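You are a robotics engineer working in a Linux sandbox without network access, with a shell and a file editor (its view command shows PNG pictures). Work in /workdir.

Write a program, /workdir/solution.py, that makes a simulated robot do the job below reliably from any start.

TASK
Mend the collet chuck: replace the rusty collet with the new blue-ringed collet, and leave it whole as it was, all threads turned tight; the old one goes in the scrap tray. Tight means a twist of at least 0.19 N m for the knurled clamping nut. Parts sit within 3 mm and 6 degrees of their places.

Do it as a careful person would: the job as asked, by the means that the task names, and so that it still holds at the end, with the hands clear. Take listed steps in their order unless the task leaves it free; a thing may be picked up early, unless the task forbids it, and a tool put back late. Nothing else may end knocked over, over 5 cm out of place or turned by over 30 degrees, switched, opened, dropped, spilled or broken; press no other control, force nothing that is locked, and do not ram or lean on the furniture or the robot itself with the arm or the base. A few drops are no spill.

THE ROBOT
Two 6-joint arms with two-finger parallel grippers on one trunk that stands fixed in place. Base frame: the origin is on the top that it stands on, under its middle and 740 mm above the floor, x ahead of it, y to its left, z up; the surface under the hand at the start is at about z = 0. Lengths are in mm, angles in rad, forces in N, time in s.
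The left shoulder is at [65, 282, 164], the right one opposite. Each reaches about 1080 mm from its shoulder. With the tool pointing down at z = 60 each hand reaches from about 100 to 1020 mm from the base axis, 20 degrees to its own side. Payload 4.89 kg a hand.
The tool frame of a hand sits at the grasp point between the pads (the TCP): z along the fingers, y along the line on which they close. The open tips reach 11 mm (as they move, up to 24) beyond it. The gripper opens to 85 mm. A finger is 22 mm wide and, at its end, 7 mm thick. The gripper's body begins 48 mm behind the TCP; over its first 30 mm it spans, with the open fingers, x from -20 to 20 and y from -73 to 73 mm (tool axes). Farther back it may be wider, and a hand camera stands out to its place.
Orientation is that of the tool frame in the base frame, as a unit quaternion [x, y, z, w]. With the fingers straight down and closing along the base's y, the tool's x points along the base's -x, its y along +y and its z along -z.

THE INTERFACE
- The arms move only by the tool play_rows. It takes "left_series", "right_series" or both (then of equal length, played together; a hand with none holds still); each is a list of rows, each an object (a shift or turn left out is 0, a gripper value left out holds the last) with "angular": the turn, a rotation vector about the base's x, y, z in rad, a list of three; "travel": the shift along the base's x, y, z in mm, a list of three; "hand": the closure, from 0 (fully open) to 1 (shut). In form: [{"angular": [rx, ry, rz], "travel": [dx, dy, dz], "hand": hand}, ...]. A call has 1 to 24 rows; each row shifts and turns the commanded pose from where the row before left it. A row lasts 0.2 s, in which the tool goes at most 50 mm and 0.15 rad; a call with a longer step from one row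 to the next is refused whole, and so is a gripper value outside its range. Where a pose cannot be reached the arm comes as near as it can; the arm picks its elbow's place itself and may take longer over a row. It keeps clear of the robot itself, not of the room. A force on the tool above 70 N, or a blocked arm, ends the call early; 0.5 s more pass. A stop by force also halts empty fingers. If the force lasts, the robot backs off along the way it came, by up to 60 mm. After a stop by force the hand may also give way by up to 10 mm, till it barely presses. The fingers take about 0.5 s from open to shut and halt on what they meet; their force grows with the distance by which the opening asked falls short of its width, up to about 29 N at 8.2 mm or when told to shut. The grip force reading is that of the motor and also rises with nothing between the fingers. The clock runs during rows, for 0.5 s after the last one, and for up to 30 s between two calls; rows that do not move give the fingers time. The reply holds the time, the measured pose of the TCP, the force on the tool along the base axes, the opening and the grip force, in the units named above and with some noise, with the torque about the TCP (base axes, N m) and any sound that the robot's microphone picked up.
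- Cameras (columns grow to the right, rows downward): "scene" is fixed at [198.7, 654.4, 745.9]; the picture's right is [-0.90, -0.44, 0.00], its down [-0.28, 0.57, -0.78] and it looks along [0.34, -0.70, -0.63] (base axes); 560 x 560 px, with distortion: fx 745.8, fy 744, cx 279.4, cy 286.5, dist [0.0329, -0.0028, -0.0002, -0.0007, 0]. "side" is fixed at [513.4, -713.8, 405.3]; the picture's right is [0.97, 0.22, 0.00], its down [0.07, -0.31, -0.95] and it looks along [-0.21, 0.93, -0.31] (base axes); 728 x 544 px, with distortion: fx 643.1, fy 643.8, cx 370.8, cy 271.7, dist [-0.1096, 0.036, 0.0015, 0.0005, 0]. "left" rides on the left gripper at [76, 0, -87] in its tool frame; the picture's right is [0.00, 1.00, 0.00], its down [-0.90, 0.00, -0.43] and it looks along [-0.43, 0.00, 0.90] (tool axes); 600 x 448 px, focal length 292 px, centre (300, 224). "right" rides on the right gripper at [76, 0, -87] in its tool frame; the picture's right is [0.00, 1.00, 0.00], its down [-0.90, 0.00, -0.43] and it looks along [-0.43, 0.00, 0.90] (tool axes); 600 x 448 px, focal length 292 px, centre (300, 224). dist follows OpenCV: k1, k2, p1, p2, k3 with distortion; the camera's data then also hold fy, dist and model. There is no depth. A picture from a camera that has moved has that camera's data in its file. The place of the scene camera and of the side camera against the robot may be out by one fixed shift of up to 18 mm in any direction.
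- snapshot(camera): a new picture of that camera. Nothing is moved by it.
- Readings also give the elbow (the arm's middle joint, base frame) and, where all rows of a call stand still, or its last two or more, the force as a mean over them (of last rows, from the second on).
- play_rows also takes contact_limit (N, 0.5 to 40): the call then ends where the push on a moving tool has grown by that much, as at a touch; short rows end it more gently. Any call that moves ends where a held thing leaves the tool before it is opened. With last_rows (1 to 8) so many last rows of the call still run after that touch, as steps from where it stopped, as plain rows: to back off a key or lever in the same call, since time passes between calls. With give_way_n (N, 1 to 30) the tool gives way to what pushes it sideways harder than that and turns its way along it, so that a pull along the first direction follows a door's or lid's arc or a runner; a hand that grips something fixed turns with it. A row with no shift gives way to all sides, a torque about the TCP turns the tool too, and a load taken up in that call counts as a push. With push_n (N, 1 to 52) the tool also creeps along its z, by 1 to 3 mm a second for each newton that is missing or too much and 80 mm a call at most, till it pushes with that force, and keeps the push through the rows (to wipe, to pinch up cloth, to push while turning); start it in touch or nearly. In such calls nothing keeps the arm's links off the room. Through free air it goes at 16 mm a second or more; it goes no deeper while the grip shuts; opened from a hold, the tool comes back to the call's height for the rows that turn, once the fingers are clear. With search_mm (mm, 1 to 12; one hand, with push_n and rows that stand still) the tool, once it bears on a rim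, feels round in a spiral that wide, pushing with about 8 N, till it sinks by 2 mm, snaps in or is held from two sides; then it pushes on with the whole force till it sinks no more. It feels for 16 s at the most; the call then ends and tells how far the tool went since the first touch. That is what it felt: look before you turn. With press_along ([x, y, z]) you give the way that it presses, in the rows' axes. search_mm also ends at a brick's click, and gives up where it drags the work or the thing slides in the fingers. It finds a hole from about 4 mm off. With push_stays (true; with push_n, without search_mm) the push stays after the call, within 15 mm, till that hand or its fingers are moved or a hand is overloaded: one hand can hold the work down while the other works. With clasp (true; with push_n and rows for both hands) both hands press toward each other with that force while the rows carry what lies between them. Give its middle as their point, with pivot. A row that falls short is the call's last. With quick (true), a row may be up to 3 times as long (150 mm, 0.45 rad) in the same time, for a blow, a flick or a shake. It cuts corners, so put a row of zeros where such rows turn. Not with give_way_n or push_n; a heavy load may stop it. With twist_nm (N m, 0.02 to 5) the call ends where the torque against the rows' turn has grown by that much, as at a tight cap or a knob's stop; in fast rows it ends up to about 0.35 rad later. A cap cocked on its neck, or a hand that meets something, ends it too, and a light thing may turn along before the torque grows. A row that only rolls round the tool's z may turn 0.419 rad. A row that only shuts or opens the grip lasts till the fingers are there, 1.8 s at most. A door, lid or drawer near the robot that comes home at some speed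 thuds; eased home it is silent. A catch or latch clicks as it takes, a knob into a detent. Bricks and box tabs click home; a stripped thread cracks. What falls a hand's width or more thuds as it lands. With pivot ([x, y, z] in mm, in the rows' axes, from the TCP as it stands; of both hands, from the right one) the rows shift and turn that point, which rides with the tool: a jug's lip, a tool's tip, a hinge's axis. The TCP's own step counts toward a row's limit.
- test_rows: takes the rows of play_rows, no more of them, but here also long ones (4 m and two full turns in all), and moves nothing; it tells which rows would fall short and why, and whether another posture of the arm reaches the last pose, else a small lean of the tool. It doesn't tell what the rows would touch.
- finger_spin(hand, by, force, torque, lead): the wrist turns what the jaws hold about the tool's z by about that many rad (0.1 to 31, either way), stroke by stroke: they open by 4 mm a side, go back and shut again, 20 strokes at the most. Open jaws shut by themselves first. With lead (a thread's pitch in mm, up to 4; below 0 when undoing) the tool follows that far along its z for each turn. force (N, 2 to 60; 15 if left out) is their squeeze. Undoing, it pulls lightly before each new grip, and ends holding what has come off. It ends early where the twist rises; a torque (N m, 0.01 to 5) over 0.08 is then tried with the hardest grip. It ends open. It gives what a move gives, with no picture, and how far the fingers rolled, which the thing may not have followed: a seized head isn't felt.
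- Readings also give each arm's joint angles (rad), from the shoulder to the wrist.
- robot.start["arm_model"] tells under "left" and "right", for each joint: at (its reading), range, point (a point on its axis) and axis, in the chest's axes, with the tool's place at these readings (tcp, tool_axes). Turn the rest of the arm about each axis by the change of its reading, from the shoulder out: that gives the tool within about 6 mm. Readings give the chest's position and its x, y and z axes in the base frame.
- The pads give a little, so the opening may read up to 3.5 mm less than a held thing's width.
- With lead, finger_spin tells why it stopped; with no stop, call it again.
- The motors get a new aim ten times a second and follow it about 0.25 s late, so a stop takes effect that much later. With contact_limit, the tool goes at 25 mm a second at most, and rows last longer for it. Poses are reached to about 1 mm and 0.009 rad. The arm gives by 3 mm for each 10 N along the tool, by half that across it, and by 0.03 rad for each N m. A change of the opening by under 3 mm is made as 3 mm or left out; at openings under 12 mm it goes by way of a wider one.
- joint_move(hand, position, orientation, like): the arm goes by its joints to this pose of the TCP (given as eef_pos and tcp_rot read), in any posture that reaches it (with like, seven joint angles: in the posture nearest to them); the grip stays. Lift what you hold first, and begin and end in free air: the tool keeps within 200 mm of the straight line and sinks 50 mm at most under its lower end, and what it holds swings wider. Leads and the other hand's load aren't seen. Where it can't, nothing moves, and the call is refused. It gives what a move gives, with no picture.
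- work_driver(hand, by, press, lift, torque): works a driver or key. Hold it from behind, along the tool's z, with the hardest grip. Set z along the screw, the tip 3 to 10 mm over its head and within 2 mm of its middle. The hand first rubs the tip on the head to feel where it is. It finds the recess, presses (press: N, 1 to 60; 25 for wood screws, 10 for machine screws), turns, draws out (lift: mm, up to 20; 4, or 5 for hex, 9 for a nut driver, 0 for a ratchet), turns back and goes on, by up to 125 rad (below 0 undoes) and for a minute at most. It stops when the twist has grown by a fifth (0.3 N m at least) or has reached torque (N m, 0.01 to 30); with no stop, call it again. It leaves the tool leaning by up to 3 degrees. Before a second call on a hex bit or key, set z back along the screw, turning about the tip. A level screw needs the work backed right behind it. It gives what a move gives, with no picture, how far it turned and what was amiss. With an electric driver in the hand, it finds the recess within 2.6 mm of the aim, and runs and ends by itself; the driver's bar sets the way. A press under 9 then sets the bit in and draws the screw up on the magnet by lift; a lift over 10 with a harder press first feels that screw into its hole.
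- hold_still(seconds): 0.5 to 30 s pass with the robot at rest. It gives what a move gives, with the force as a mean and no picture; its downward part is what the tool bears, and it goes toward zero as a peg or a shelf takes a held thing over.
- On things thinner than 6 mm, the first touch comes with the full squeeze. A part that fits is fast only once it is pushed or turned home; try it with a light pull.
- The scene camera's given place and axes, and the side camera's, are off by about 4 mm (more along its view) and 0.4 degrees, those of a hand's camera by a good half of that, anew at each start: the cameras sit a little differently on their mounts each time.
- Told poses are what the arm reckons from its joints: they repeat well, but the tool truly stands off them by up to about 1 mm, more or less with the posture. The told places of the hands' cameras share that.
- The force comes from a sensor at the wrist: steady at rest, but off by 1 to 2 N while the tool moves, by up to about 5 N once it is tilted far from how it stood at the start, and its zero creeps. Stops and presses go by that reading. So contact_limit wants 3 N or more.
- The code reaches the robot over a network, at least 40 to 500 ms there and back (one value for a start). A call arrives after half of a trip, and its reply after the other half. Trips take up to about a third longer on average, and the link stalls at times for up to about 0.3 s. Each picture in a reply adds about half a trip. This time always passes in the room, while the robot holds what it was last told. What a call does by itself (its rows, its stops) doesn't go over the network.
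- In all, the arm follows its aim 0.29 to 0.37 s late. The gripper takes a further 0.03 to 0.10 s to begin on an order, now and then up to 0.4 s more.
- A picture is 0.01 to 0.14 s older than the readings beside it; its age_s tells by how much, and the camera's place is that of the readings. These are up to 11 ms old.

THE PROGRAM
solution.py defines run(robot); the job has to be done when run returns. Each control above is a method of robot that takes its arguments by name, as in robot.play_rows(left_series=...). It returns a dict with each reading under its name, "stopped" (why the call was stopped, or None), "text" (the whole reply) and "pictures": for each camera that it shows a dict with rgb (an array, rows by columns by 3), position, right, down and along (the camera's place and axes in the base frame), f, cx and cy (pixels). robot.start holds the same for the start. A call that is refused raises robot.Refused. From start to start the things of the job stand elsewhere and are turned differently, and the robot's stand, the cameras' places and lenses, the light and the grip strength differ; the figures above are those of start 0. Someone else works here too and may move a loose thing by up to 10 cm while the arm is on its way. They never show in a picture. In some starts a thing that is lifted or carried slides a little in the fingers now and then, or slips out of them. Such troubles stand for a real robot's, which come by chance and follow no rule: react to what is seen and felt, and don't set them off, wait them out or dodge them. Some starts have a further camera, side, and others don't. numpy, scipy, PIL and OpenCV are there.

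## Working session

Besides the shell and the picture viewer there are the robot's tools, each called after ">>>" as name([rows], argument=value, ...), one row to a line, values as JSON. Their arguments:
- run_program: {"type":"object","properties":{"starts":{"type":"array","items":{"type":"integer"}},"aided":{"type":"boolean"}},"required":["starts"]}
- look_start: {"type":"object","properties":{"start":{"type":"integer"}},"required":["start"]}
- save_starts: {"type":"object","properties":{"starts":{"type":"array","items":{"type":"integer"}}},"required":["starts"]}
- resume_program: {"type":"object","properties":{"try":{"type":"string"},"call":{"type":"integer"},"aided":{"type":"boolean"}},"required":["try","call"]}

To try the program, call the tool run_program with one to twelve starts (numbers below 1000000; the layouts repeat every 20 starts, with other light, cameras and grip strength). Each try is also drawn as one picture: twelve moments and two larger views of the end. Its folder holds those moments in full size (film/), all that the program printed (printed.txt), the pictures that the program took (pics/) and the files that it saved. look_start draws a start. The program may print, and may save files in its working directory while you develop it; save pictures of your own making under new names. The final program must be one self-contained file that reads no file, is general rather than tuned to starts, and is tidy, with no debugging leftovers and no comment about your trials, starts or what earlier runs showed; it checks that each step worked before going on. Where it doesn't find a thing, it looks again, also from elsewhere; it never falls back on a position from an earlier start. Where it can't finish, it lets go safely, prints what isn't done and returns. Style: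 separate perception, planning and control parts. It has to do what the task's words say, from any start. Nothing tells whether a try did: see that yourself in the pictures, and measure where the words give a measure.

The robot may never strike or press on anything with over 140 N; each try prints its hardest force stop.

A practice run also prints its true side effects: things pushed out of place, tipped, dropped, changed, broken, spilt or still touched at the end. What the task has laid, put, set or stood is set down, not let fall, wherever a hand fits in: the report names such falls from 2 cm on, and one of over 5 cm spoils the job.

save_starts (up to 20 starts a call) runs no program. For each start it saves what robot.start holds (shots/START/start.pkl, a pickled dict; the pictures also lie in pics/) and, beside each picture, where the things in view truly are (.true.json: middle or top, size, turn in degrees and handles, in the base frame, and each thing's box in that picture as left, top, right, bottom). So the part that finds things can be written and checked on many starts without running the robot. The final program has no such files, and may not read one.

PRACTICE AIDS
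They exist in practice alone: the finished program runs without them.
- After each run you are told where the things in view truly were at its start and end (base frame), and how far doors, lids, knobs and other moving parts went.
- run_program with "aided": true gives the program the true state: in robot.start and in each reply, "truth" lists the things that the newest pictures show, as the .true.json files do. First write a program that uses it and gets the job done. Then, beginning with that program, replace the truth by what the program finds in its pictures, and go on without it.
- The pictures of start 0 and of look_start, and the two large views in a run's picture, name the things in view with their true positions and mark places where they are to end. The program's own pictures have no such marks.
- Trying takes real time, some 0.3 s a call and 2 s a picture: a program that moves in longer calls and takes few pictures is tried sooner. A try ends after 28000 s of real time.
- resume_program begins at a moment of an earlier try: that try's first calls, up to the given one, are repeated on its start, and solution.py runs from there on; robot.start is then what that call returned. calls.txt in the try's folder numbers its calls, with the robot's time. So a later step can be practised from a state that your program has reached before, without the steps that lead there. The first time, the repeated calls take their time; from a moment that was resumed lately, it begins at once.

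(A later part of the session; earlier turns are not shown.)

View /workdir/dev/a.jpg

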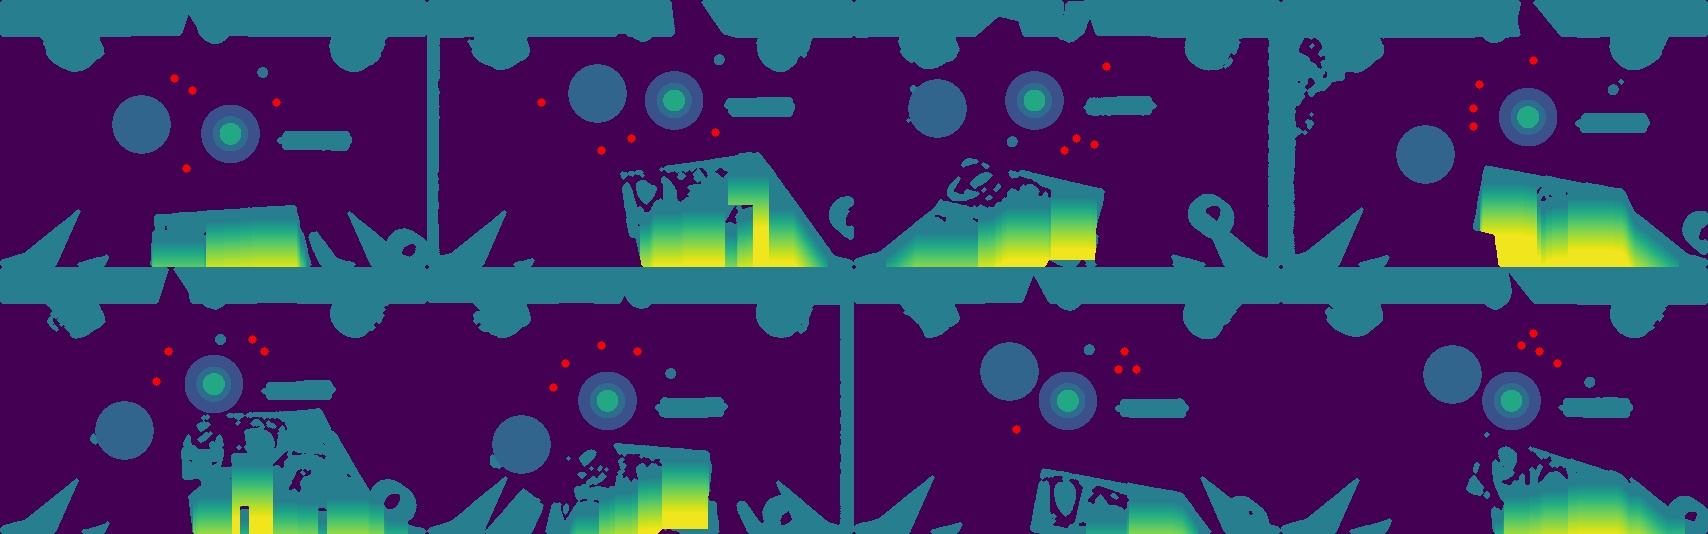

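```bash
cd /workdir && ls -la . src dev && cat src/head.py src/parts.py src/see.py
```

```text
.:
total 36
drwxr-xr-x  8 agent agent 4096 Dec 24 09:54 .
drwxr-xr-x 22 root  root  4096 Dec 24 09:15 ..
drwxr-xr-x  2 agent agent 4096 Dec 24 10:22 dev
drwxr-xr-x  2 agent agent 4096 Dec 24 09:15 pics
drwxr-xr-x 22 agent agent 4096 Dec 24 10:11 runs
drwxr-xr-x 22 agent agent 4096 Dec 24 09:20 shots
-rw-r--r--  1 agent agent 2515 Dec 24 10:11 solution.py
drwxr-xr-x  2 agent agent 4096 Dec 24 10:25 src
drwxr-xr-x  3 agent agent 4096 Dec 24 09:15 start0

dev:
total 2156
drwxr-xr-x 2 agent agent   4096 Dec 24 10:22 .
drwxr-xr-x 8 agent agent   4096 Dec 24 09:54 ..
-rw-r--r-- 1 agent agent 162583 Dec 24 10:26 a.jpg
-rw-r--r-- 1 agent agent   8075 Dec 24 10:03 aided.py
-rw-r--r-- 1 agent agent   2136 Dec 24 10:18 common.py
-rw-r--r-- 1 agent agent   1581 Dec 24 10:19 ev.py
-rw-r--r-- 1 agent agent  37418 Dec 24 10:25 k.py
-rw-r--r-- 1 agent agent   2180 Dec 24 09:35 lib0.py
-rw-r--r-- 1 agent agent    922 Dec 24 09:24 m.py
-rw-r--r-- 1 agent agent 494922 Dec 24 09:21 m_scene0.jpg
-rw-r--r-- 1 agent agent 489391 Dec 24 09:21 m_scene1.jpg
-rw-r--r-- 1 agent agent 472239 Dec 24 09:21 m_side0.jpg
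-rw-r--r-- 1 agent agent 486231 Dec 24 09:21 m_side1.jpg
-rw-r--r-- 1 agent agent    631 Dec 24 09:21 mont.py
-rw-r--r-- 1 agent agent   2556 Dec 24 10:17 prof.py
-rw-r--r-- 1 agent agent   1886 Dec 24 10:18 shape.py
-rw-r--r-- 1 agent agent   1890 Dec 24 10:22 shape2.py
-rw-r--r-- 1 agent agent   1630 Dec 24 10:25 t.py

src:
total 56
drwxr-xr-x 2 agent agent  4096 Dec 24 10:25 .
drwxr-xr-x 8 agent agent  4096 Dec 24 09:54 ..
-rw-r--r-- 1 agent agent  7716 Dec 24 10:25 find.py
-rw-r--r-- 1 agent agent   584 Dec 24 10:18 head.py
-rw-r--r-- 1 agent agent  7475 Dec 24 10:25 kin.py
-rw-r--r-- 1 agent agent  2571 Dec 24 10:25 parts.py
-rw-r--r-- 1 agent agent 10212 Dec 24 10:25 plan.py
-rw-r--r-- 1 agent agent  8860 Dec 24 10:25 see.py
import itertools
import math
from functools import cached_property
from typing import NamedTuple

import cv2
import numpy as np
from scipy import ndimage
from scipy.optimize import least_squares, minimize
from scipy.spatial.transform import Rotation

UP = np.array([0.0, 0.0, 1.0])
LEVEL = np.eye(3)[:2]
ROUND = np.linspace(0, 2 * math.pi, 48, endpoint=False)


def unit(v):
    return v / (np.linalg.norm(v, axis=-1, keepdims=True) + 1e-12)


def point(xy, z):
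    return np.array([xy[0], xy[1], z], float)


def wrap(angle):
    return (angle + math.pi) % (2 * math.pi) - math.pi


# ======================================================================
# The parts
# ======================================================================

class Part(NamedTuple):
    """A turned part. Lengths are in mm, heights count from its middle."""
    name: str
    profile: tuple          # (radius, height) from the lower bore edge round the outside to the upper
    colours: tuple          # of the faces between those corners; None where it tells nothing
    marking: str = ''       # the colour that it is known by
    fit: float = 0.0        # the least edge fit that counts as seeing it
    waist: float = 0.0      # the height at which it is gripped
    bite: float = 0.0       # how far the finger tips reach beyond the waist
    lip: float = 0.0        # the length of a bore that is short enough to see through

    @property
    def radius(self):
        return max(r for r, _ in self.profile)

    @property
    def half(self):
        return self.profile[-1][1]


class Place(NamedTuple):
    """Where a part's middle is, which way its top points, and how well its edges fit there."""
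    at: np.ndarray
    axis: np.ndarray = UP
    fit: float = 0.0

    @property
    def tilt(self):
        return math.acos(np.clip(self.axis[2], -1, 1))


COLLET = ((8, -22), (12.3, -21.8), (16.5, 10), (16.5, 16.3), (16.5, 19), (14.5, 22.3), (7.9, 22))
NEW = Part('new collet', COLLET, ('steel', None, 'blue', None, None, 'steel'), 'blue',
           fit=0.36, waist=14.5, bite=4.0)
OLD = NEW._replace(name='rusty collet', colours=('rust', 'rust', None, None, 'rust', 'rust'),
                   marking='rust', fit=0.3)
RING = Part('thrust ring', ((17, -4.9), (19.8, -4.9), (20.5, 3.6), (19.2, 4.8), (10.9, 4.7)),
            ('brass', None, None, 'brass'), 'brass', fit=0.4, bite=3.7, lip=7.3)
NUT = Part('nut', ((22, -19), (29, -17.5), (29, 16.4), (26, 19.4), (13.4, 19)),
           ('black',) * 4, 'black', fit=0.36, waist=3.0, bite=12.0, lip=4.3)
FLANGE = Part('flange', ((51.5, -1.5), (50.7, 0)), (None,))

SEAT = {FLANGE: 28.5, OLD: 69.0, NEW: 69.0, RING: 94.3, NUT: 85.0}   # middles in the whole chuck
CHUCK_STEPS = ((88, 18), (53, 36), (33, 105))                        # its bulk as (radius, height)
PITCH = 1.5                                                          # of the nut's thread
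THREAD_TURNS = 4.0
TIGHT = 0.19                                                         # N m
TRAY_SIZE = (138.0, 108.0, 30.0)
TRAY_FLOOR = 4.0
BENCH = ((-80.0, 720.0), (-640.0, 640.0))                            # the x and y that are mapped
CELL = 3.0


# ======================================================================
# Perception
# ======================================================================

class View:
    """One picture of a hand camera. mount is the camera's shift and turn off its told place."""

    def __init__(self, picture, mount, hand_boxes):
        self.rgb = np.ascontiguousarray(picture['rgb'], np.uint8)
        self.focal = picture['f']
        self.centre = np.array([picture['cx'], picture['cy']]) - 0.5
        self.told_eye = np.array(picture['position'], float)
        self.told_axes = np.array([picture[k] for k in ('right', 'down', 'along')], float)
        self.remount(mount)
        self.open = ~self.covered_by(hand_boxes, 12)

    def remount(self, mount):
        self.eye = self.told_eye + mount[:3] @ self.told_axes
        self.axes = Rotation.from_rotvec(mount[3:]).as_matrix() @ self.told_axes

    def project(self, points):
        local = (points - self.eye) @ self.axes.T
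        return local[..., :2] / np.maximum(local[..., 2:], 2.0) * self.focal + self.centre

    def on_level(self, pixels, z):
        """The points at height z that these pixels show."""
        rays = ((pixels - self.centre) / self.focal) @ self.axes[:2] + self.axes[2]
        return self.eye + rays * (z - self.eye[2]) / np.minimum(rays[..., 2:], -0.05)

    def sample(self, image, points):
        """What an image of this view holds at points in the room; zero outside of it."""
        pixels = self.project(points).astype(np.float32)
        values = cv2.remap(np.asarray(image, np.float32), pixels.reshape(-1, *pixels.shape[-2:]),
                           None, cv2.INTER_LINEAR)
        return values.reshape(points.shape[:-1] + image.shape[2:])

    def covered_by(self, solids, margin):
        """The pixels that convex solids, each given by its corners, take up."""
        mask = np.zeros(self.rgb.shape[:2], np.uint8)
        for corners in solids:
            hull = cv2.convexHull(np.clip(self.project(corners), -9000, 9000).astype(np.int32))
            cv2.fillConvexPoly(mask, hull, 1)
            cv2.polylines(mask, [hull], True, 1, 2 * margin + 1)
        return mask > 0

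    @cached_property
    def edges(self):
        """Edge strength against its surroundings, as a vector at twice the edge's angle."""
        image = cv2.GaussianBlur(self.rgb.astype(np.float32), (0, 0), 0.9)
        gy, gx = np.gradient(image, axis=(0, 1)) / (cv2.GaussianBlur(image, (0, 0), 5) + 25)
        xx, yy, xy = (gx * gx).sum(2), (gy * gy).sum(2), (gx * gy).sum(2)
        strength = np.sqrt(xx + yy) + 1e-6
        scale = strength * (cv2.GaussianBlur(cv2.dilate(strength, np.ones((5, 5))), (0, 0), 2) + 0.03)
        return np.dstack([xx - yy, 2 * xy]) / scale[..., None]

    @cached_property
    def colours(self):
        """A mask for each colour name, judged against the bench top."""
        image = cv2.GaussianBlur(self.rgb.astype(np.float32), (0, 0), 0.8)
        hue, sat, val = cv2.split(cv2.cvtColor(image, cv2.COLOR_RGB2HSV))
        bluish = (abs(hue - 212) < 25) & (sat > 0.2) & self.open
        if bluish.sum() < 2000:
            bluish = self.open
        bench_hue, bench_sat, bench_val = (np.median(c[bluish]) for c in (hue, sat, val))
        warm = (hue + 180) % 360 - 180
        return {
            'bench': ((abs(hue - bench_hue) < 14) & (sat > 0.62 * bench_sat)
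                      & (sat < bench_sat + 0.2) & (val > 0.36 * bench_val)),
            'blue': (abs(hue - bench_hue - 8) < 16) & (sat > bench_sat + 0.13) & (val > 0.25 * bench_val),
            'red': (abs(warm + 1) < 13) & (sat > 0.42) & (val > 30),
            'rust': (abs(warm - 21) < 12) & (sat > 0.33) & (val > 20),
            'brass': (abs(warm - 47) < 15) & (sat > 0.4) & (val > 0.3 * bench_val),
            'black': ((sat < 0.3) & (val < 0.8 * bench_val)) | (val < 0.4 * bench_val),
            'steel': (sat < max(0.8 * bench_sat, 0.3)) & (val > 0.2 * bench_val),
        }


def spokes(place, eye, angles):
    """Unit vectors across a part's axis, at angles from the side that faces the eye."""
    side = unit(np.cross(place.axis, eye - place.at) + 1e-6)
    angles = np.asarray(angles)[:, None]
    return np.cos(angles) * np.cross(side, place.axis) + np.sin(angles) * side


def faces(part, place, eye, out):
    """For each face of a part: its two rims along the spokes, and where the eye sees it."""
    for (r0, z0), (r1, z1) in zip(part.profile, part.profile[1:]):
        first, second = (place.at + r * out + z * place.axis for r, z in ((r0, z0), (r1, z1)))
        normals = unit((z1 - z0) * out - (r1 - r0) * place.axis)
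        yield first, second, (normals * unit(eye - first)).sum(1)


def solid(part, place):
    """Points whose hull is the part."""
    out = spokes(place, place.at + 1.0, ROUND[::3])
    return np.vstack([place.at + r * out + z * place.axis for r, z in part.profile])


def outline(part, place, eye):
    """Points on the edges of a part that the eye sees, with their directions."""
    out = spokes(place, eye, ROUND)
    around = np.cross(place.axis, out)
    facing = [f for _, _, f in faces(part, place, eye, out)]
    points, directions = [], []
    for i, (r, z) in enumerate(part.profile):
        seen = np.max(facing[max(i - 1, 0):i + 1], axis=0) > 0.05
        points.append(place.at + r * out[seen] + z * place.axis)
        directions.append(around[seen])
    height = (eye - place.at) @ place.axis
    if part.lip and height > part.half:
        bore, top = part.profile[-1][0], place.at + part.half * place.axis
        deep = top + bore * out - part.lip * place.axis
        through = deep + (eye - deep) * part.lip / (height - part.half + part.lip)
        seen = np.linalg.norm(through - top, axis=1) < bore - 1
        points.append(deep[seen])
        directions.append(around[seen])
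    distance = np.linalg.norm(np.cross(eye - place.at, place.axis)) + 1e-6
    for (r0, z0), (r1, z1) in zip(part.profile, part.profile[1:]):
        if z1 - z0 < 4:
            continue
        cosine = (r0 + (r1 - r0) * (height - z0) / (z1 - z0)) / distance
        if abs(cosine) < 0.9:
            count = int((z1 - z0) / 2 * distance / math.hypot(distance, height)) + 1
            for spoke in spokes(place, eye, [math.acos(cosine), -math.acos(cosine)]):
                run = (r1 - r0) * spoke + (z1 - z0) * place.axis
                shares = (np.arange(count)[:, None] + 0.5) / count
                points.append(place.at + r0 * spoke + z0 * place.axis + shares * run)
                directions.append(np.tile(unit(run), (count, 1)))
    return np.vstack(points), np.vstack(directions)


def edge_fit(view, part, place, shifts=np.zeros((1, 3))):
    """How well the picture's edges follow the part's outline, for each shift of it."""
    points, directions = outline(part, place, view.eye)
    dx, dy = unit(view.project(points + 0.1 * directions) - view.project(points)).T
    wanted = np.stack([dy * dy - dx * dx, -2 * dx * dy], axis=1)
    return (view.sample(view.edges, points + shifts[:, None]) * wanted).sum(2).mean(1)


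def colour_fit(view, part, place):
    """The share of the part's worst matching colour that the picture shows where it should."""
    hits = {}
    out = spokes(place, view.eye, ROUND)
    for colour, (first, second, facing) in zip(part.colours, faces(part, place, view.eye, out)):
        seen = facing > 0.15
        if colour and seen.any():
            middles = (first + second)[seen] / 2
            hits.setdefault(colour, []).extend(view.sample(view.colours[colour], middles))
    return min(np.mean(h) for h in hits.values()) if part.marking in hits else 0.0


def scan(view, part, place, span, step, plane=LEVEL):
    """The best of a part's places on a grid in a plane."""
    steps = np.arange(-span, span + step / 2, step)
    shifts = np.stack(np.meshgrid(steps, steps), -1).reshape(-1, 2) @ plane
    fits = edge_fit(view, part, place, shifts)
    return Place(place.at + shifts[fits.argmax()], place.axis, fits.max())


def refine(views, part, place, shifts=LEVEL, turns=()):
    """The nearest best place of a part that may shift along and turn about these directions."""
    shifts, turns = np.reshape(shifts, (-1, 3)), np.reshape(turns, (-1, 3))
    count = len(shifts) + len(turns)

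    def placed(v):
        axis = Rotation.from_rotvec(0.05 * v[len(shifts):] @ turns).apply(place.axis)
        return Place(place.at + v[:len(shifts)] @ shifts + 0.7 * part.half * (place.axis - axis), axis)

    best = minimize(lambda v: -np.mean([edge_fit(view, part, placed(v)) for view in views]),
                    np.zeros(count), method='Nelder-Mead',
                    options={'initial_simplex': 0.6 * np.eye(count + 1, count, -1),
                             'xatol': 0.03, 'fatol': 1e-3, 'maxfev': 70 * count})
    return placed(best.x)._replace(fit=-best.fun)
```

```bash
cd /workdir && cat src/find.py src/kin.py
```

```text
def hot_spots(view, mask, z, radius, count):
    """Points at height z round which a mask is dense, those that stand alone first."""
    grid = level_grid(z)
    seen = view.sample(mask & view.open, grid)
    inner = ndimage.gaussian_filter(seen, 0.55 * radius / CELL)
    alone = inner - 0.7 * ndimage.gaussian_filter(seen, 1.4 * radius / CELL)
    peaks = (alone == ndimage.maximum_filter(alone, int(1.5 * radius / CELL))) & (inner > 0.025)
    return list(grid[peaks][np.argsort(-alone[peaks])[:count]])


def level_grid(z):
    xs, ys = (np.arange(low, high, CELL) for low, high in BENCH)
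    return np.stack(np.broadcast_arrays(xs[:, None], ys, float(z)), -1)


def convincing(view, part, place):
    return place.fit > part.fit and colour_fit(view, part, place) > 0.45


def find_chuck(view):
    """The place of the nut that stands over a round flange, or None."""
    found = []
    for mask in (view.colours['black'], view.colours['brass'], ~view.colours['bench']):
        for seed in hot_spots(view, mask, SEAT[NUT], NUT.radius, 5):
            nut = scan(view, NUT, Place(seed), 42, 1.2)
            flange = scan(view, FLANGE, Place(point(nut.at, SEAT[FLANGE])), 2, 0.5)
            if nut.fit > NUT.fit and flange.fit > 0.27:
                found.append(nut._replace(fit=nut.fit + flange.fit))
    return max(found, key=lambda p: p.fit, default=None)


def calibrate(views, chuck):
    """A camera's mount error and the chuck's axis, from views of the shut chuck from all round."""
    marks = []
    for view in views:
        nut = refine([view], NUT, scan(view, NUT, Place(point(chuck, SEAT[NUT])), 16, 0.5), np.eye(3))
        if not convincing(view, NUT, nut):
            continue
        below = Place(nut.at + (SEAT[FLANGE] - SEAT[NUT]) * UP)
        flange = refine([view], FLANGE, scan(view, FLANGE, below, 2.5, 0.5))
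        marks.append((view, view.project(np.array([nut.at, flange.at])),
                      np.linalg.norm(nut.at - view.eye)))
    if len(marks) < len(views) - 1:
        return None

    def misses(v):
        axis = np.array([point(v[6:8], SEAT[NUT]), point(v[6:8], SEAT[FLANGE] + v[8])])
        errors = [v[:3] / 3.0, v[3:6] / 0.005, v[8:]]
        for view, pixels, distance in marks:
            view.remount(v[:6])
            errors.append(((view.project(axis) - pixels) / [[0.4], [0.8]]).ravel())
            errors.append([(np.linalg.norm(axis[0] - view.eye) - distance) / 1.2])
        return np.concatenate(errors)

    best = least_squares(misses, np.r_[np.zeros(6), chuck[:2], 0], loss='soft_l1', x_scale='jac')
    return (best.x[:6], best.x[6:8]) if np.sqrt(np.mean(best.fun ** 2)) < 2.5 else None


def find_at(view, part, at, span):
    """A part that stands upright within span of a point, or None."""
    place = refine([view], part, scan(view, part, Place(at), span, 0.5))
    return place if convincing(view, part, place) else None


def resting_places(part, xy):
    """The ways a part can lie on the bench when it isn't upright."""
    yield Place(point(xy, part.half), -UP)
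    if part.half > 0.5 * part.radius:
        (r0, z0), (r1, z1) = part.profile[1:3]
        slope = math.atan2(r1 - r0, z1 - z0)
        height = r0 * math.cos(slope) - z0 * math.sin(slope)
        for heading in ROUND[::2]:
            level = math.cos(slope) * np.array([math.cos(heading), math.sin(heading)])
            yield Place(point(xy, height), point(level, math.sin(slope)))


def shapes_like(view, part, fallen=False):
    """Places on the bench whose edges fit a part, whatever their colour; upright unless fallen."""
    seeds = hot_spots(view, view.colours[part.marking], part.half, part.radius, 5)
    seeds += hot_spots(view, ~view.colours['bench'], part.half, part.radius, 6)
    found = []
    for seed in seeds:
        guesses = [Place(seed)] + (list(resting_places(part, seed)) if fallen else [])
        places = [scan(view, part, guess, part.radius + 4, 1.0) for guess in guesses]
        for place in sorted(places, key=lambda p: -p.fit)[:4]:
            if place.fit > 0.65 * part.fit:
                lying = abs(place.axis[2]) < 0.5
                found.append(refine([view], part, place, turns=[UP] if lying else ()))
    return [p for p in found if p.fit > part.fit and on_bench(view, part, p)]


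def find_loose(view, part):
    """A part on the bench, standing or fallen over, or None."""
    best = None
    for fallen in (False, True):
        if best is None or best.fit < part.fit + 0.14:
            found = [p for p in shapes_like(view, part, fallen) if convincing(view, part, p)]
            best = max(found, key=lambda p: p.fit + 0.03 * p.axis[2], default=None)
    return best


def on_bench(view, part, place):
    """Whether bench top shows round a part, as it doesn't round a printed picture of it."""
    body = [solid(part, place)]
    border = view.covered_by(body, 12) & ~view.covered_by(body, 4) & view.open
    return border.any() and view.colours['bench'][border].mean() > 0.3


def find_held(view, part, expected, across):
    """A part between the fingers: it may have slid, and swung about their closing line."""
    ray = unit(expected.at + part.half * expected.axis - view.eye)
    shifts = np.array([side * across + slide * np.cross(ray, across)
                       for side in np.arange(-1.5, 1.6, 0.5) for slide in np.arange(-10, 10.1, 0.5)])
    places = []
    for depth, swing in itertools.product(np.arange(-6, 13, 2), np.linspace(-0.4, 0.4, 9)):
        guess = Place(expected.at + depth * ray, Rotation.from_rotvec(swing * across).apply(expected.axis))
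        fits = edge_fit(view, part, guess, shifts)
        places.append(Place(guess.at + shifts[fits.argmax()], guess.axis, fits.max()))
    freedom = [2 * ray, across / 2, np.cross(ray, across) / 2]
    best = max((refine([view], part, place, freedom, [across])
                for place in sorted(places, key=lambda p: -p.fit)[:4]), key=lambda p: p.fit)
    return best if convincing(view, part, best) else None


def find_tray(view):
    """The middle of the red tray, with the share of it that is seen as its fit, or None."""
    red = cv2.morphologyEx((view.colours['red'] & view.open).astype(np.uint8),
                           cv2.MORPH_OPEN, np.ones((3, 3)))
    shapes = cv2.findContours(red, cv2.RETR_EXTERNAL, cv2.CHAIN_APPROX_SIMPLE)[0]
    if not shapes:
        return None
    filled = cv2.fillConvexPoly(np.zeros_like(red), cv2.convexHull(max(shapes, key=cv2.contourArea)), 1)
    votes = np.where(filled, 1.0, -1.0) * view.open
    floor, rim = (view.sample(votes, level_grid(z)) for z in (2, TRAY_SIZE[2]))
    under = np.where(np.minimum(floor, rim) < 0, np.minimum(floor, rim), np.maximum(floor, rim))
    x, y = np.mgrid[-32:33, -32:33] * CELL
    found = []
    for turn in np.arange(0, math.pi, 0.07):
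        inside = np.minimum(TRAY_SIZE[0] / 2 - abs(x * math.cos(turn) + y * math.sin(turn)),
                            TRAY_SIZE[1] / 2 - abs(y * math.cos(turn) - x * math.sin(turn)))
        shape = np.clip(inside / CELL + 0.5, 0, 1)
        fits = cv2.filter2D(under, -1, shape / shape.sum(), borderType=cv2.BORDER_CONSTANT)
        found.append(Place(level_grid(TRAY_FLOOR).reshape(-1, 3)[fits.argmax()], UP, fits.max()))
    best = max(found, key=lambda p: p.fit)
    return best if best.fit > 0.15 else None


def find_in_tray(view, part, tray):
    """A part that stands or lies in the tray, or None."""
    guesses = [Place(point(tray.at, part.half))] + list(resting_places(part, tray.at))
    for guess in guesses:
        place = refine([view], part, scan(view, part, guess._replace(at=guess.at + TRAY_FLOOR * UP), 48, 1.0))
        if place.fit > part.fit + 0.05:
            return place
    return None


# ======================================================================
# Planning: arm geometry
# ======================================================================

TOOL_DOWN = Rotation.from_quat([0, 1, 0, 0])
OTHER = {'left': 'right', 'right': 'left'}
YAWS = ROUND[::3]
MAX_LEAN = 0.82
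AMPLE = 25.0        # more room than this is no better
OPEN = 85.0
CARRY = 168.0       # a TCP height at which a held part passes over the chuck
HIGH = 340.0        # one at which the hand passes over all that stands on the bench
POST = [((0, 0, 0), (0, 0, 100), 48), ((-90, 0, 110), (55, 0, 110), 28),
        ((0, 0, 100), (-220, 0, 1100), 27)]


class Pose(NamedTuple):
    """A TCP pose: fingers down, leant by pitch about their closing line, turned by yaw."""
    at: np.ndarray
    yaw: float = 0.0
    pitch: float = 0.0

    @property
    def rotation(self):
        return Rotation.from_euler('ZY', [self.yaw, self.pitch]) * TOOL_DOWN

    def backed(self, distance):
        return self._replace(at=self.at - self.rotation.apply([0, 0, distance]))

    def at_height(self, z):
        return self._replace(at=point(self.at, z))


def tip_reach(width):
    """How far the finger tips stand beyond the TCP at an opening."""
    return math.sqrt(57.15 ** 2 - (width / 2 - 5) ** 2) - 32.1


def hand_boxes(at, rotation, width):
    """The corners of convex solids that hold the fingers and the gripper's body."""
    tip, gap = tip_reach(width), width / 2
    knuckle = min(gap + 30, 73)
    pad = [(gap, tip), (gap + 8, tip), (gap, tip - 38), (gap + 14, tip - 22), (gap + 20, tip - 45)]
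    link = [(gap + 2, tip - 38), (knuckle, tip - 48), (73, -48), (8, -52)]
    body = [(0, -48), (40, -48), (40, -60), (0, -60)]
    return [at + rotation.apply([(x, side * y, z) for y, z in shape for x in (-depth, depth)])
            for shape, depth in ((pad, 12), (link, 16), (body, 18)) for side in (-1, 1)]


def segment_gaps(a, b):
    """Gaps between all pairs of two lists of capsules (start, end, radius)."""
    a0, a1, ra = (np.array(v, float) for v in zip(*a))
    b0, b1, rb = (np.array(v, float) for v in zip(*b))
    along_a = a0[:, None] + np.linspace(0, 1, 15)[None, :, None] * (a1 - a0)[:, None]
    rel, run = along_a[:, :, None] - b0, b1 - b0
    share = np.clip((rel * run).sum(-1) / ((run * run).sum(-1) + 1e-9), 0, 1)
    return np.linalg.norm(rel - share[..., None] * run, axis=-1).min(1) - ra[:, None] - rb


class ArmShape:
    """Where the links of one arm stand, elbow up, for a pose of its tool."""

    def __init__(self, model, chest):
        joints = np.array(model['point']) + chest
        across = np.array(model['axis'][1])
        self.base = joints[0]
        self.sign = 1.0 if self.base[1] > chest[1] else -1.0

        def span(a, b):
            return np.linalg.norm(np.cross(joints[b] - joints[a], across))

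        self.upper, self.fore, self.wrist = span(1, 3), span(3, 4), span(4, 6) / math.sqrt(2)
        self.offset = abs((joints[5] - self.base) @ across)
        self.tool = np.linalg.norm(model['tcp'] + chest - joints[6]) + self.wrist
        self.roll_limit = model['range'][6][1]

    def heading(self, xy):
        """The direction in which the arm points with its wrist over xy."""
        dx, dy = xy[0] - self.base[0], xy[1] - self.base[1]
        return math.atan2(dy, dx) + self.sign * math.asin(min(1.0, self.offset / math.hypot(dx, dy)))

    def roll(self, pose):
        """The last joint's turn away from the middle of its range."""
        return wrap(pose.yaw - self.heading(pose.at))

    def links(self, pose):
        """The arm as capsules from its foot to its fingers, or None out of reach."""
        x, y, z = pose.rotation.as_matrix().T
        head = pose.at - self.tool * z
        heading = self.heading(head)
        ahead = np.array([math.cos(heading), math.sin(heading), 0])
        inward = self.sign * np.cross(ahead, UP)
        neck = np.cross(self.sign * inward, z)
        if np.linalg.norm(neck) < 0.35 or -x @ unit(neck) < math.cos(self.roll_limit):
            return None
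        knuckle = head - self.wrist * unit(neck)
        out, up = (knuckle - self.base) @ ahead, knuckle[2] - self.base[2]
        reach = math.hypot(out, up)
        if out < 40 or not 170 < reach < self.upper + self.fore - 12:
            return None
        lift = math.atan2(up, out) + math.acos(
            (self.upper ** 2 + reach ** 2 - self.fore ** 2) / (2 * self.upper * reach))
        elbow = self.base + self.upper * (math.cos(lift) * ahead + math.sin(lift) * UP)
        wrist = knuckle - self.offset * inward
        side = self.offset * inward
        return [(point(self.base, 0), self.base, 72),
                (self.base, self.base + 1.2 * side, 66),
                (self.base + side, elbow + side, 56),
                (elbow, elbow + 1.2 * side, 66),
                (elbow, wrist, 46),
                (wrist - 0.2 * side, knuckle, 46),
                (knuckle + 0.25 * (knuckle - head), head, 46),
                (head - 25 * z, pose.at - 85 * z, 44),
                (pose.at - 88 * z - 55 * x, pose.at - 88 * z + 76 * x, 24),
                (pose.at - 52 * z - 52 * y, pose.at - 52 * z + 52 * y, 24),
                (pose.at - 38 * y, pose.at + 38 * y, 20)]

    def room(self, pose, other=()):
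        """The least gap between the arm and the rest of the robot; below zero if it can't be."""
        links = self.links(pose)
        if links is None:
            return -1000.0
        return min(segment_gaps(links[6:], links[:3]).min(), segment_gaps(links[8:], links[4:5]).min(),
                   segment_gaps(links[1:], POST + list(other)).min())

    def between(self, start, end, share):
        """A pose on the way from start to end, on an arc round the arm's foot."""
        def polar(pose):
            d = pose.at - self.base
            return np.array([math.atan2(d[1], d[0]), math.hypot(d[0], d[1]), pose.at[2],
                             self.roll(pose), pose.pitch])

        angle, radius, z, roll, pitch = polar(start) + share * (polar(end) - polar(start))
        at = point(self.base[:2] + radius * np.array([math.cos(angle), math.sin(angle)]), z)
        return Pose(at, self.heading(at) + roll, pitch)

    def sweep(self, start, end):
        """About how far the tool turns on that way."""
        return (abs(self.roll(end) - self.roll(start)) + abs(end.pitch - start.pitch)
                + abs(self.heading(end.at) - self.heading(start.at)))

    def along(self, stops):
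        """Poses all along the way through some stops."""
        poses = []
        for start, end in zip(stops, stops[1:]):
            count = math.ceil(max(np.linalg.norm(end.at - start.at) / 60, self.sweep(start, end) / 0.5))
            poses += [self.between(start, end, (i + 1) / count) for i in range(count)]
        return poses or list(stops)

    def parks(self):
        """Poses in which the arm can wait, high over its own side of the bench."""
        for angle, radius, z in itertools.product(np.arange(-0.6, 1.0, 0.25), (260, 340, 440),
                                                  (HIGH, HIGH + 150, HIGH + 300)):
            at = point(self.base[:2] + radius * np.array([math.cos(angle), self.sign * math.sin(angle)]), z)
            pose = Pose(at, self.heading(at))
            if self.sign * at[1] > 240 and self.room(pose) > 10 and all(
                    max(abs(a[1]), abs(b[1])) + r < 700 for a, b, r in self.links(pose)):
                yield pose
```

```bash
cd /workdir && cat src/plan.py dev/t.py dev/common.py
```

```text
# ======================================================================
# Planning: free room, grips and ways
# ======================================================================

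class BenchMap:
    """What has been seen of the bench top, and where the things of the job are."""

    def __init__(self):
        self.grid = level_grid(0)
        self.free = np.zeros(self.grid.shape[:2], bool)
        self.chuck = None
        self.tray = None
        self.loose = {}

    def disc(self, xy, radius):
        return np.linalg.norm(self.grid[..., :2] - xy[:2], axis=-1) < radius

    def add(self, view):
        bare = cv2.medianBlur((view.colours['bench'] & view.open).astype(np.uint8), 5)
        self.free |= view.sample(bare, self.grid) > 0.5

    def heights(self, without=None):
        """A height for each cell. What is wide and not known is taken to rise away from the robot."""
        known = [(self.chuck, radius, height) for radius, height in CHUCK_STEPS]
        if self.tray is not None:
            known.append((self.tray.at, math.hypot(*TRAY_SIZE[:2]) / 2, TRAY_SIZE[2]))
        unknown = ~self.free
        for part, place in self.loose.items():
            reach = part.radius + part.half * math.sin(place.tilt) / 2
            unknown &= ~self.disc(place.at, reach + 12)
            if part is not without:
                known.append((place.at, reach, 2 * place.at[2]))
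        for at, radius, _ in known:
            unknown &= ~self.disc(at, radius)
        unknown = ndimage.binary_opening(unknown, iterations=2)
        wide = cv2.morphologyEx(unknown.astype(np.uint8), cv2.MORPH_OPEN, np.ones((41, 41)))
        rise = np.zeros(wide.shape)
        for row in range(1, len(rise)):
            rise[row] = (rise[row - 1] + 1.45 * CELL) * wide[row] * (self.grid[row, 0, 0] > self.chuck[0])
        heights = np.maximum(52.0 * unknown, np.minimum(rise, HIGH - 60))
        for at, radius, height in known:
            heights = np.maximum(heights, height * self.disc(at, radius))
        return heights

    def gap_finder(self, without=None):
        """A function that gives the level gap from points to whatever is as high as they are."""
        heights = self.heights(without)
        gaps = CELL * np.array([cv2.distanceTransform((heights <= z).astype(np.uint8), cv2.DIST_L2, 5)
                                - cv2.distanceTransform((heights > z).astype(np.uint8), cv2.DIST_L2, 5)
                                for z in range(0, int(HIGH), 6)]).clip(-100, 100)

        def gap(points):
            cells = (points - self.grid[0, 0] - 3 * UP) / [CELL, CELL, 6] + [0.5, 0.5, 0]
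            i, j, level = np.clip(cells, 0, np.array(gaps.shape)[[1, 2, 0]] - 1).astype(int).T
            return gaps[level, i, j]

        return gap


class Option(NamedTuple):
    """A pose for one of the hands, and what speaks against it, in mm of room."""
    side: str
    pose: Pose
    cost: float = 0.0


class Hold(NamedTuple):
    """A part in a hand: its middle and its axis in the tool's frame."""
    part: Part
    at: np.ndarray
    axis: np.ndarray

    @classmethod
    def of(cls, part, place, at, rotation):
        return cls(part, rotation.inv().apply(place.at - at), rotation.inv().apply(place.axis))

    def place(self, at, rotation):
        return Place(at + rotation.apply(self.at), rotation.apply(self.axis))

    @property
    def swing(self):
        """The pitch of the tool at which the part is upright."""
        return math.atan2(self.axis[0], -self.axis[2])

    def standing_on(self, foot, yaw):
        """The tool's pose that has the part over a point and touching it, as upright as can be."""
        pose = Pose(np.zeros(3), yaw, float(np.clip(self.swing, -MAX_LEAN, MAX_LEAN)))
        place = self.place(pose.at, pose.rotation)
        return pose._replace(at=foot - point(place.at, solid(self.part, place)[:, 2].min()))


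def gripping(part, place, yaw, pitch=0.0):
    """The pose that has a part's waist between the pads, with the tips clear of the bench."""
    pose = Pose(place.at + part.waist * place.axis, yaw, pitch)
    askew = -pose.rotation.apply(UP) @ place.axis < 0.9
    reach = tip_reach(2 * part.radius)
    pose = pose.backed(reach - (max(part.bite, 8.0) if askew else part.bite))
    return pose.at_height(max(pose.at[2], reach * math.cos(pitch) + 11 * abs(math.sin(pitch)) + 0.8))


def grip_turns(part, place):
    """The (yaw, pitch, cost) of the grips from which a part can be stood upright."""
    if place.tilt < 0.15:
        leans = (0.0,) if part is RING else (0.0, -0.3, 0.3)
        return [(yaw, pitch, 40 * abs(pitch)) for yaw in YAWS for pitch in leans]
    if place.tilt > math.pi - 0.15:
        return [(yaw, sign * (MAX_LEAN - 0.05), 0.0) for yaw in YAWS for sign in (-1, 1)]
    heading = math.atan2(place.axis[1], place.axis[0])
    lean = min(place.tilt, MAX_LEAN - 0.05)
    return [(heading, lean, 0.0), (heading + math.pi, -lean, 0.0)]


def hand_points(pose, width):
    """Points on the outside of the fingers, the gripper and the housings beside it."""
    housings = itertools.product((-78, 0, 96), (-20, 20), (-72, -105))
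    return np.vstack(hand_boxes(pose.at, pose.rotation, width)
                     + [pose.at + pose.rotation.apply(list(housings))])


class Planner:
    """Picks hands, poses and ways that keep clear of the things on the bench and of the robot."""

    def __init__(self, shapes, bench):
        self.shapes, self.bench = shapes, bench
        self.parks = {side: list(shape.parks()) for side, shape in shapes.items()}
        self.parked = {side: [link for pose in poses for link in shapes[side].links(pose)]
                       for side, poses in self.parks.items()}
        self.failures = []

    def room_by_park(self, side, poses):
        """For each park of the other arm, the least gap that it leaves to these poses."""
        count = len(self.parks[OTHER[side]])
        gaps = [segment_gaps(links, self.parked[OTHER[side]]).min(0).reshape(count, -1).min(1)
                for links in map(self.shapes[side].links, poses) if links]
        return np.min(gaps + [np.full(count, 1000.0)], axis=0)

    def route(self, start, end):
        """Stops from start to end: up, across no farther out than the chuck, and down."""
        if np.linalg.norm((end.at - start.at)[:2]) < 25 and (
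                start.rotation.inv() * end.rotation).magnitude() < 0.25:
            return [end]
        z = max(CARRY, min(start.at[2], end.at[2]))
        if end.at[2] >= HIGH:
            z = max(z, HIGH)
        stops = [start.at_height(max(z, start.at[2])), end.at_height(max(z, end.at[2]))]
        if start.at[2] > HIGH - 10:
            stops[1] = end.at_height(max(HIGH, end.at[2]))
        elif z < HIGH and abs(end.at[1] - start.at[1]) > 100:
            lane = self.bench.chuck[0] + 50
            stops[1:1] = [stop._replace(at=np.array([lane, *stop.at[1:]]))
                          for stop in stops if stop.at[0] > lane + 60]
        return stops + [end]

    def best(self, options, width, without=None):
        """The option with the most room for its cost; those that failed before come last."""
        gap = self.bench.gap_finder(without)
        rated = []
        for side, pose, cost in options:
            shape = self.shapes[side]
            cost += 30 * max(0.0, abs(shape.roll(pose)) - 2.4) + 14 * sum(
                side == old.side and np.linalg.norm(pose.at - old.pose.at) < 30
                and (pose.rotation.inv() * old.pose.rotation).magnitude() < 0.6 for old in self.failures)
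            room = min(AMPLE, gap(hand_points(pose, width)).min() + 8, shape.room(pose),
                       shape.room(pose.at_height(max(CARRY, pose.at[2]))))
            rated.append((room - cost, Option(side, pose, cost)))
        best_score, best = -200.0, None
        for score, option in sorted(rated, key=lambda r: -r[0]):
            if score <= best_score:
                break
            over_chuck = Pose(point(self.bench.chuck, CARRY), option.pose.yaw)
            way = [option.pose, option.pose.at_height(CARRY), over_chuck]
            score = min(score, self.room_by_park(option.side, way).max() - option.cost)
            if score > best_score:
                best_score, best = score, option
        return best

    def free_spots(self, side, without, count=4):
        """Bare spots near the chuck that a hand reaches well, the best first."""
        spots = self.bench.grid[::6, ::6].reshape(-1, 3)
        offsets = spots[:, :2] - self.bench.chuck
        scores = (np.minimum(self.bench.gap_finder(without)(spots), 80)
                  - 0.08 * np.linalg.norm(offsets, axis=1) - 0.1 * np.maximum(offsets[:, 0] - 40, 0))
        shape, found = self.shapes[side], []
        for spot in spots[np.argsort(-scores)[:500]]:
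            pose = Pose(point(spot, 30), shape.heading(spot))
            if (spot[0] > 90 and all(np.linalg.norm(spot - other) > 45 for other in found)
                    and min(shape.room(pose), self.room_by_park(side, [pose]).max() - 20) > AMPLE):
                found.append(spot)
                if len(found) == count:
                    break
        return found

    def way_to_park(self, side, own, poses, other):
        """Stops that take the other arm clear of poses that this one is to take; none if it is."""
        shape, other_shape = self.shapes[side], self.shapes[OTHER[side]]
        standing, waiting = shape.links(own) or [], other_shape.links(other)
        now = min((segment_gaps(links, waiting).min() for links in map(shape.links, poses)
                   if links and waiting), default=-1000.0)
        if now > AMPLE:
            return []
        parks = self.parks[OTHER[side]]
        gaps = self.room_by_park(side, poses)
        scores = np.minimum(gaps, 90) - [0.01 * np.linalg.norm(park.at - other.at) for park in parks]
        for index in np.argsort(-scores):
            stops = [other.at_height(max(HIGH, other.at[2])), parks[index]]
            if gaps[index] > now + 5 and all(other_shape.room(pose, standing) > 0
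                                             for pose in other_shape.along([other] + stops)):
                return stops
        return []


import sys,time; sys.path.insert(0,'dev')
from common import *; from k import *
D=dataset(); d,T=load(0)
S={s:ArmShape(d['arm_model'][s],np.array(d['chest position'])) for s in('left','right')}
ims=[]
for run in sorted({m['run'] for m in D}):
    M=[m for m in D if m['run']==run]; K={}
    for m in M[::-1]: K.update(m['known'])
    B=BenchMap(); V=[mkview(m) for m in M[:7]]
    for v in V: B.add(v)
    B.chuck=np.array(K['nut']['centre'][:2]); tr=[find_tray(v) for v in V]; B.tray=max(filter(None,tr),key=lambda p:p.fit); B.loose[NEW]=pl=Place(np.array(K['new']['centre']))
    t0=time.time(); P=Planner(S,B)
    o=P.best([Option(s,gripping(NEW,pl,y,p),c+abs(S[s].roll(gripping(NEW,pl,y,p)))) for s in S for y,p,c in grip_turns(NEW,pl)],60,NEW)
    way=[o.pose,o.pose.at_height(CARRY),Pose(point(B.chuck,CARRY),o.pose.yaw)]; g=P.room_by_park(o.side,way)
    sp=P.free_spots('left',None)
    print(run,o.side,o.pose.at.round(),round(o.pose.yaw,1),o.pose.pitch,'room',round(S[o.side].room(o.pose)),round(g.max()),P.parks[OTHER[o.side]][g.argmax()].at.round(),round(B.gap_finder(NEW)(hand_points(o.pose,60)).min()),'t',round(time.time()-t0,1),'tray',' '.join('%.0f/%.1f'%(np.linalg.norm(t.at[:2]-K['tray']['centre'][:2]),t.fit) for t in tr if t),'C',' '.join('%.0f'%np.linalg.norm(c.at[:2]-B.chuck) if c else '-' for c in map(find_chuck,V[:4])))
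    im=cv2.applyColorMap(np.clip(np.sqrt(B.heights())*15,0,255).astype(np.uint8),cv2.COLORMAP_VIRIDIS)
    for q in sp: cv2.circle(im,(int((q[1]+640)/3),int((q[0]+80)/3)),4,(0,0,255),-1)
    ims.append(im)
cv2.imwrite('dev/a.jpg',np.vstack([np.hstack(ims[:4]),np.hstack(ims[4:8])]))
import json,pickle,glob,numpy as np
def load(s):
    d=pickle.load(open(f'/workdir/shots/{s}/start.pkl','rb'))
    T={}
    for f in sorted(glob.glob(f'/workdir/shots/{s}/pics/*.true.json')):
        cam=f.split('_')[-1].split('.')[0]
        for t in json.load(open(f))['things']:
            if 'centre' in t:
                T.setdefault(t['name'],dict(t,cams=[]))
                if 'box' in t: T[t['name']]['cams'].append(cam)
    return d,T
import cv2
def proj(p,X):
    R=np.array([p['right'],p['down'],p['along']]); Xc=(np.atleast_2d(X)-p['position'])@R.T
    K=np.array([[p['f'],0,p['cx']],[0,p.get('fy',p['f']),p['cy']],[0,0,1]])
    uv=cv2.projectPoints(Xc.astype(float),np.zeros(3),np.zeros(3),K,np.array(p.get('dist',np.zeros(5)),float))[0][:,0]
    uv[(Xc[:,2]<10)|(np.hypot(Xc[:,0],Xc[:,1])>1.3*Xc[:,2])]=-99
    return uv
import os
def loadpic(f):
    p=json.load(open(f[:-4]+'.json')); p={k:(np.array(v) if isinstance(v,list) else v) for k,v in p.items()}
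    p['rgb']=cv2.imread(f)[:,:,::-1].copy(); return p
def dataset(pat='runs/0*'):
    out=[]
    for f in sorted(glob.glob('/workdir/'+pat+'/meta.pkl')):
        d=os.path.dirname(f); M=pickle.load(open(f,'rb'))
        P=[x for x in sorted(glob.glob(d+'/pics/*.png')) if not os.path.basename(x).startswith('000')]
        assert len(P)==len(M),(d,len(P),len(M))
        for m,x in zip(M,P): out.append(dict(m,file=x,run=os.path.basename(d)))
    return out
def mkview(m,mount=np.zeros(6)):
    import k
    return k.View(loadpic(m['file']),mount,k.hand_boxes(m['at'],k.Rotation.from_quat(m['quat']),m['w']))
def draw(v,items,crop=None,sc=3):
    import k
    im=cv2.resize(v.rgb[:,:,::-1],None,fx=sc,fy=sc,interpolation=cv2.INTER_CUBIC)
    for part,pl in items:
        for u in v.project(k.outline(part,pl,v.eye)[0]): cv2.circle(im,tuple(np.round((u+.5)*sc-.5).astype(int).tolist()),1,(255,0,255),-1)
    if crop:
        c=np.round(v.project(items[0][1].at)*sc).astype(int); im=cv2.copyMakeBorder(im,crop,crop,crop,crop,0)[max(0,c[1]):,max(0,c[0]):][:2*crop,:2*crop]
        im=cv2.copyMakeBorder(im,0,2*crop-im.shape[0],0,2*crop-im.shape[1],0)
    return im
```

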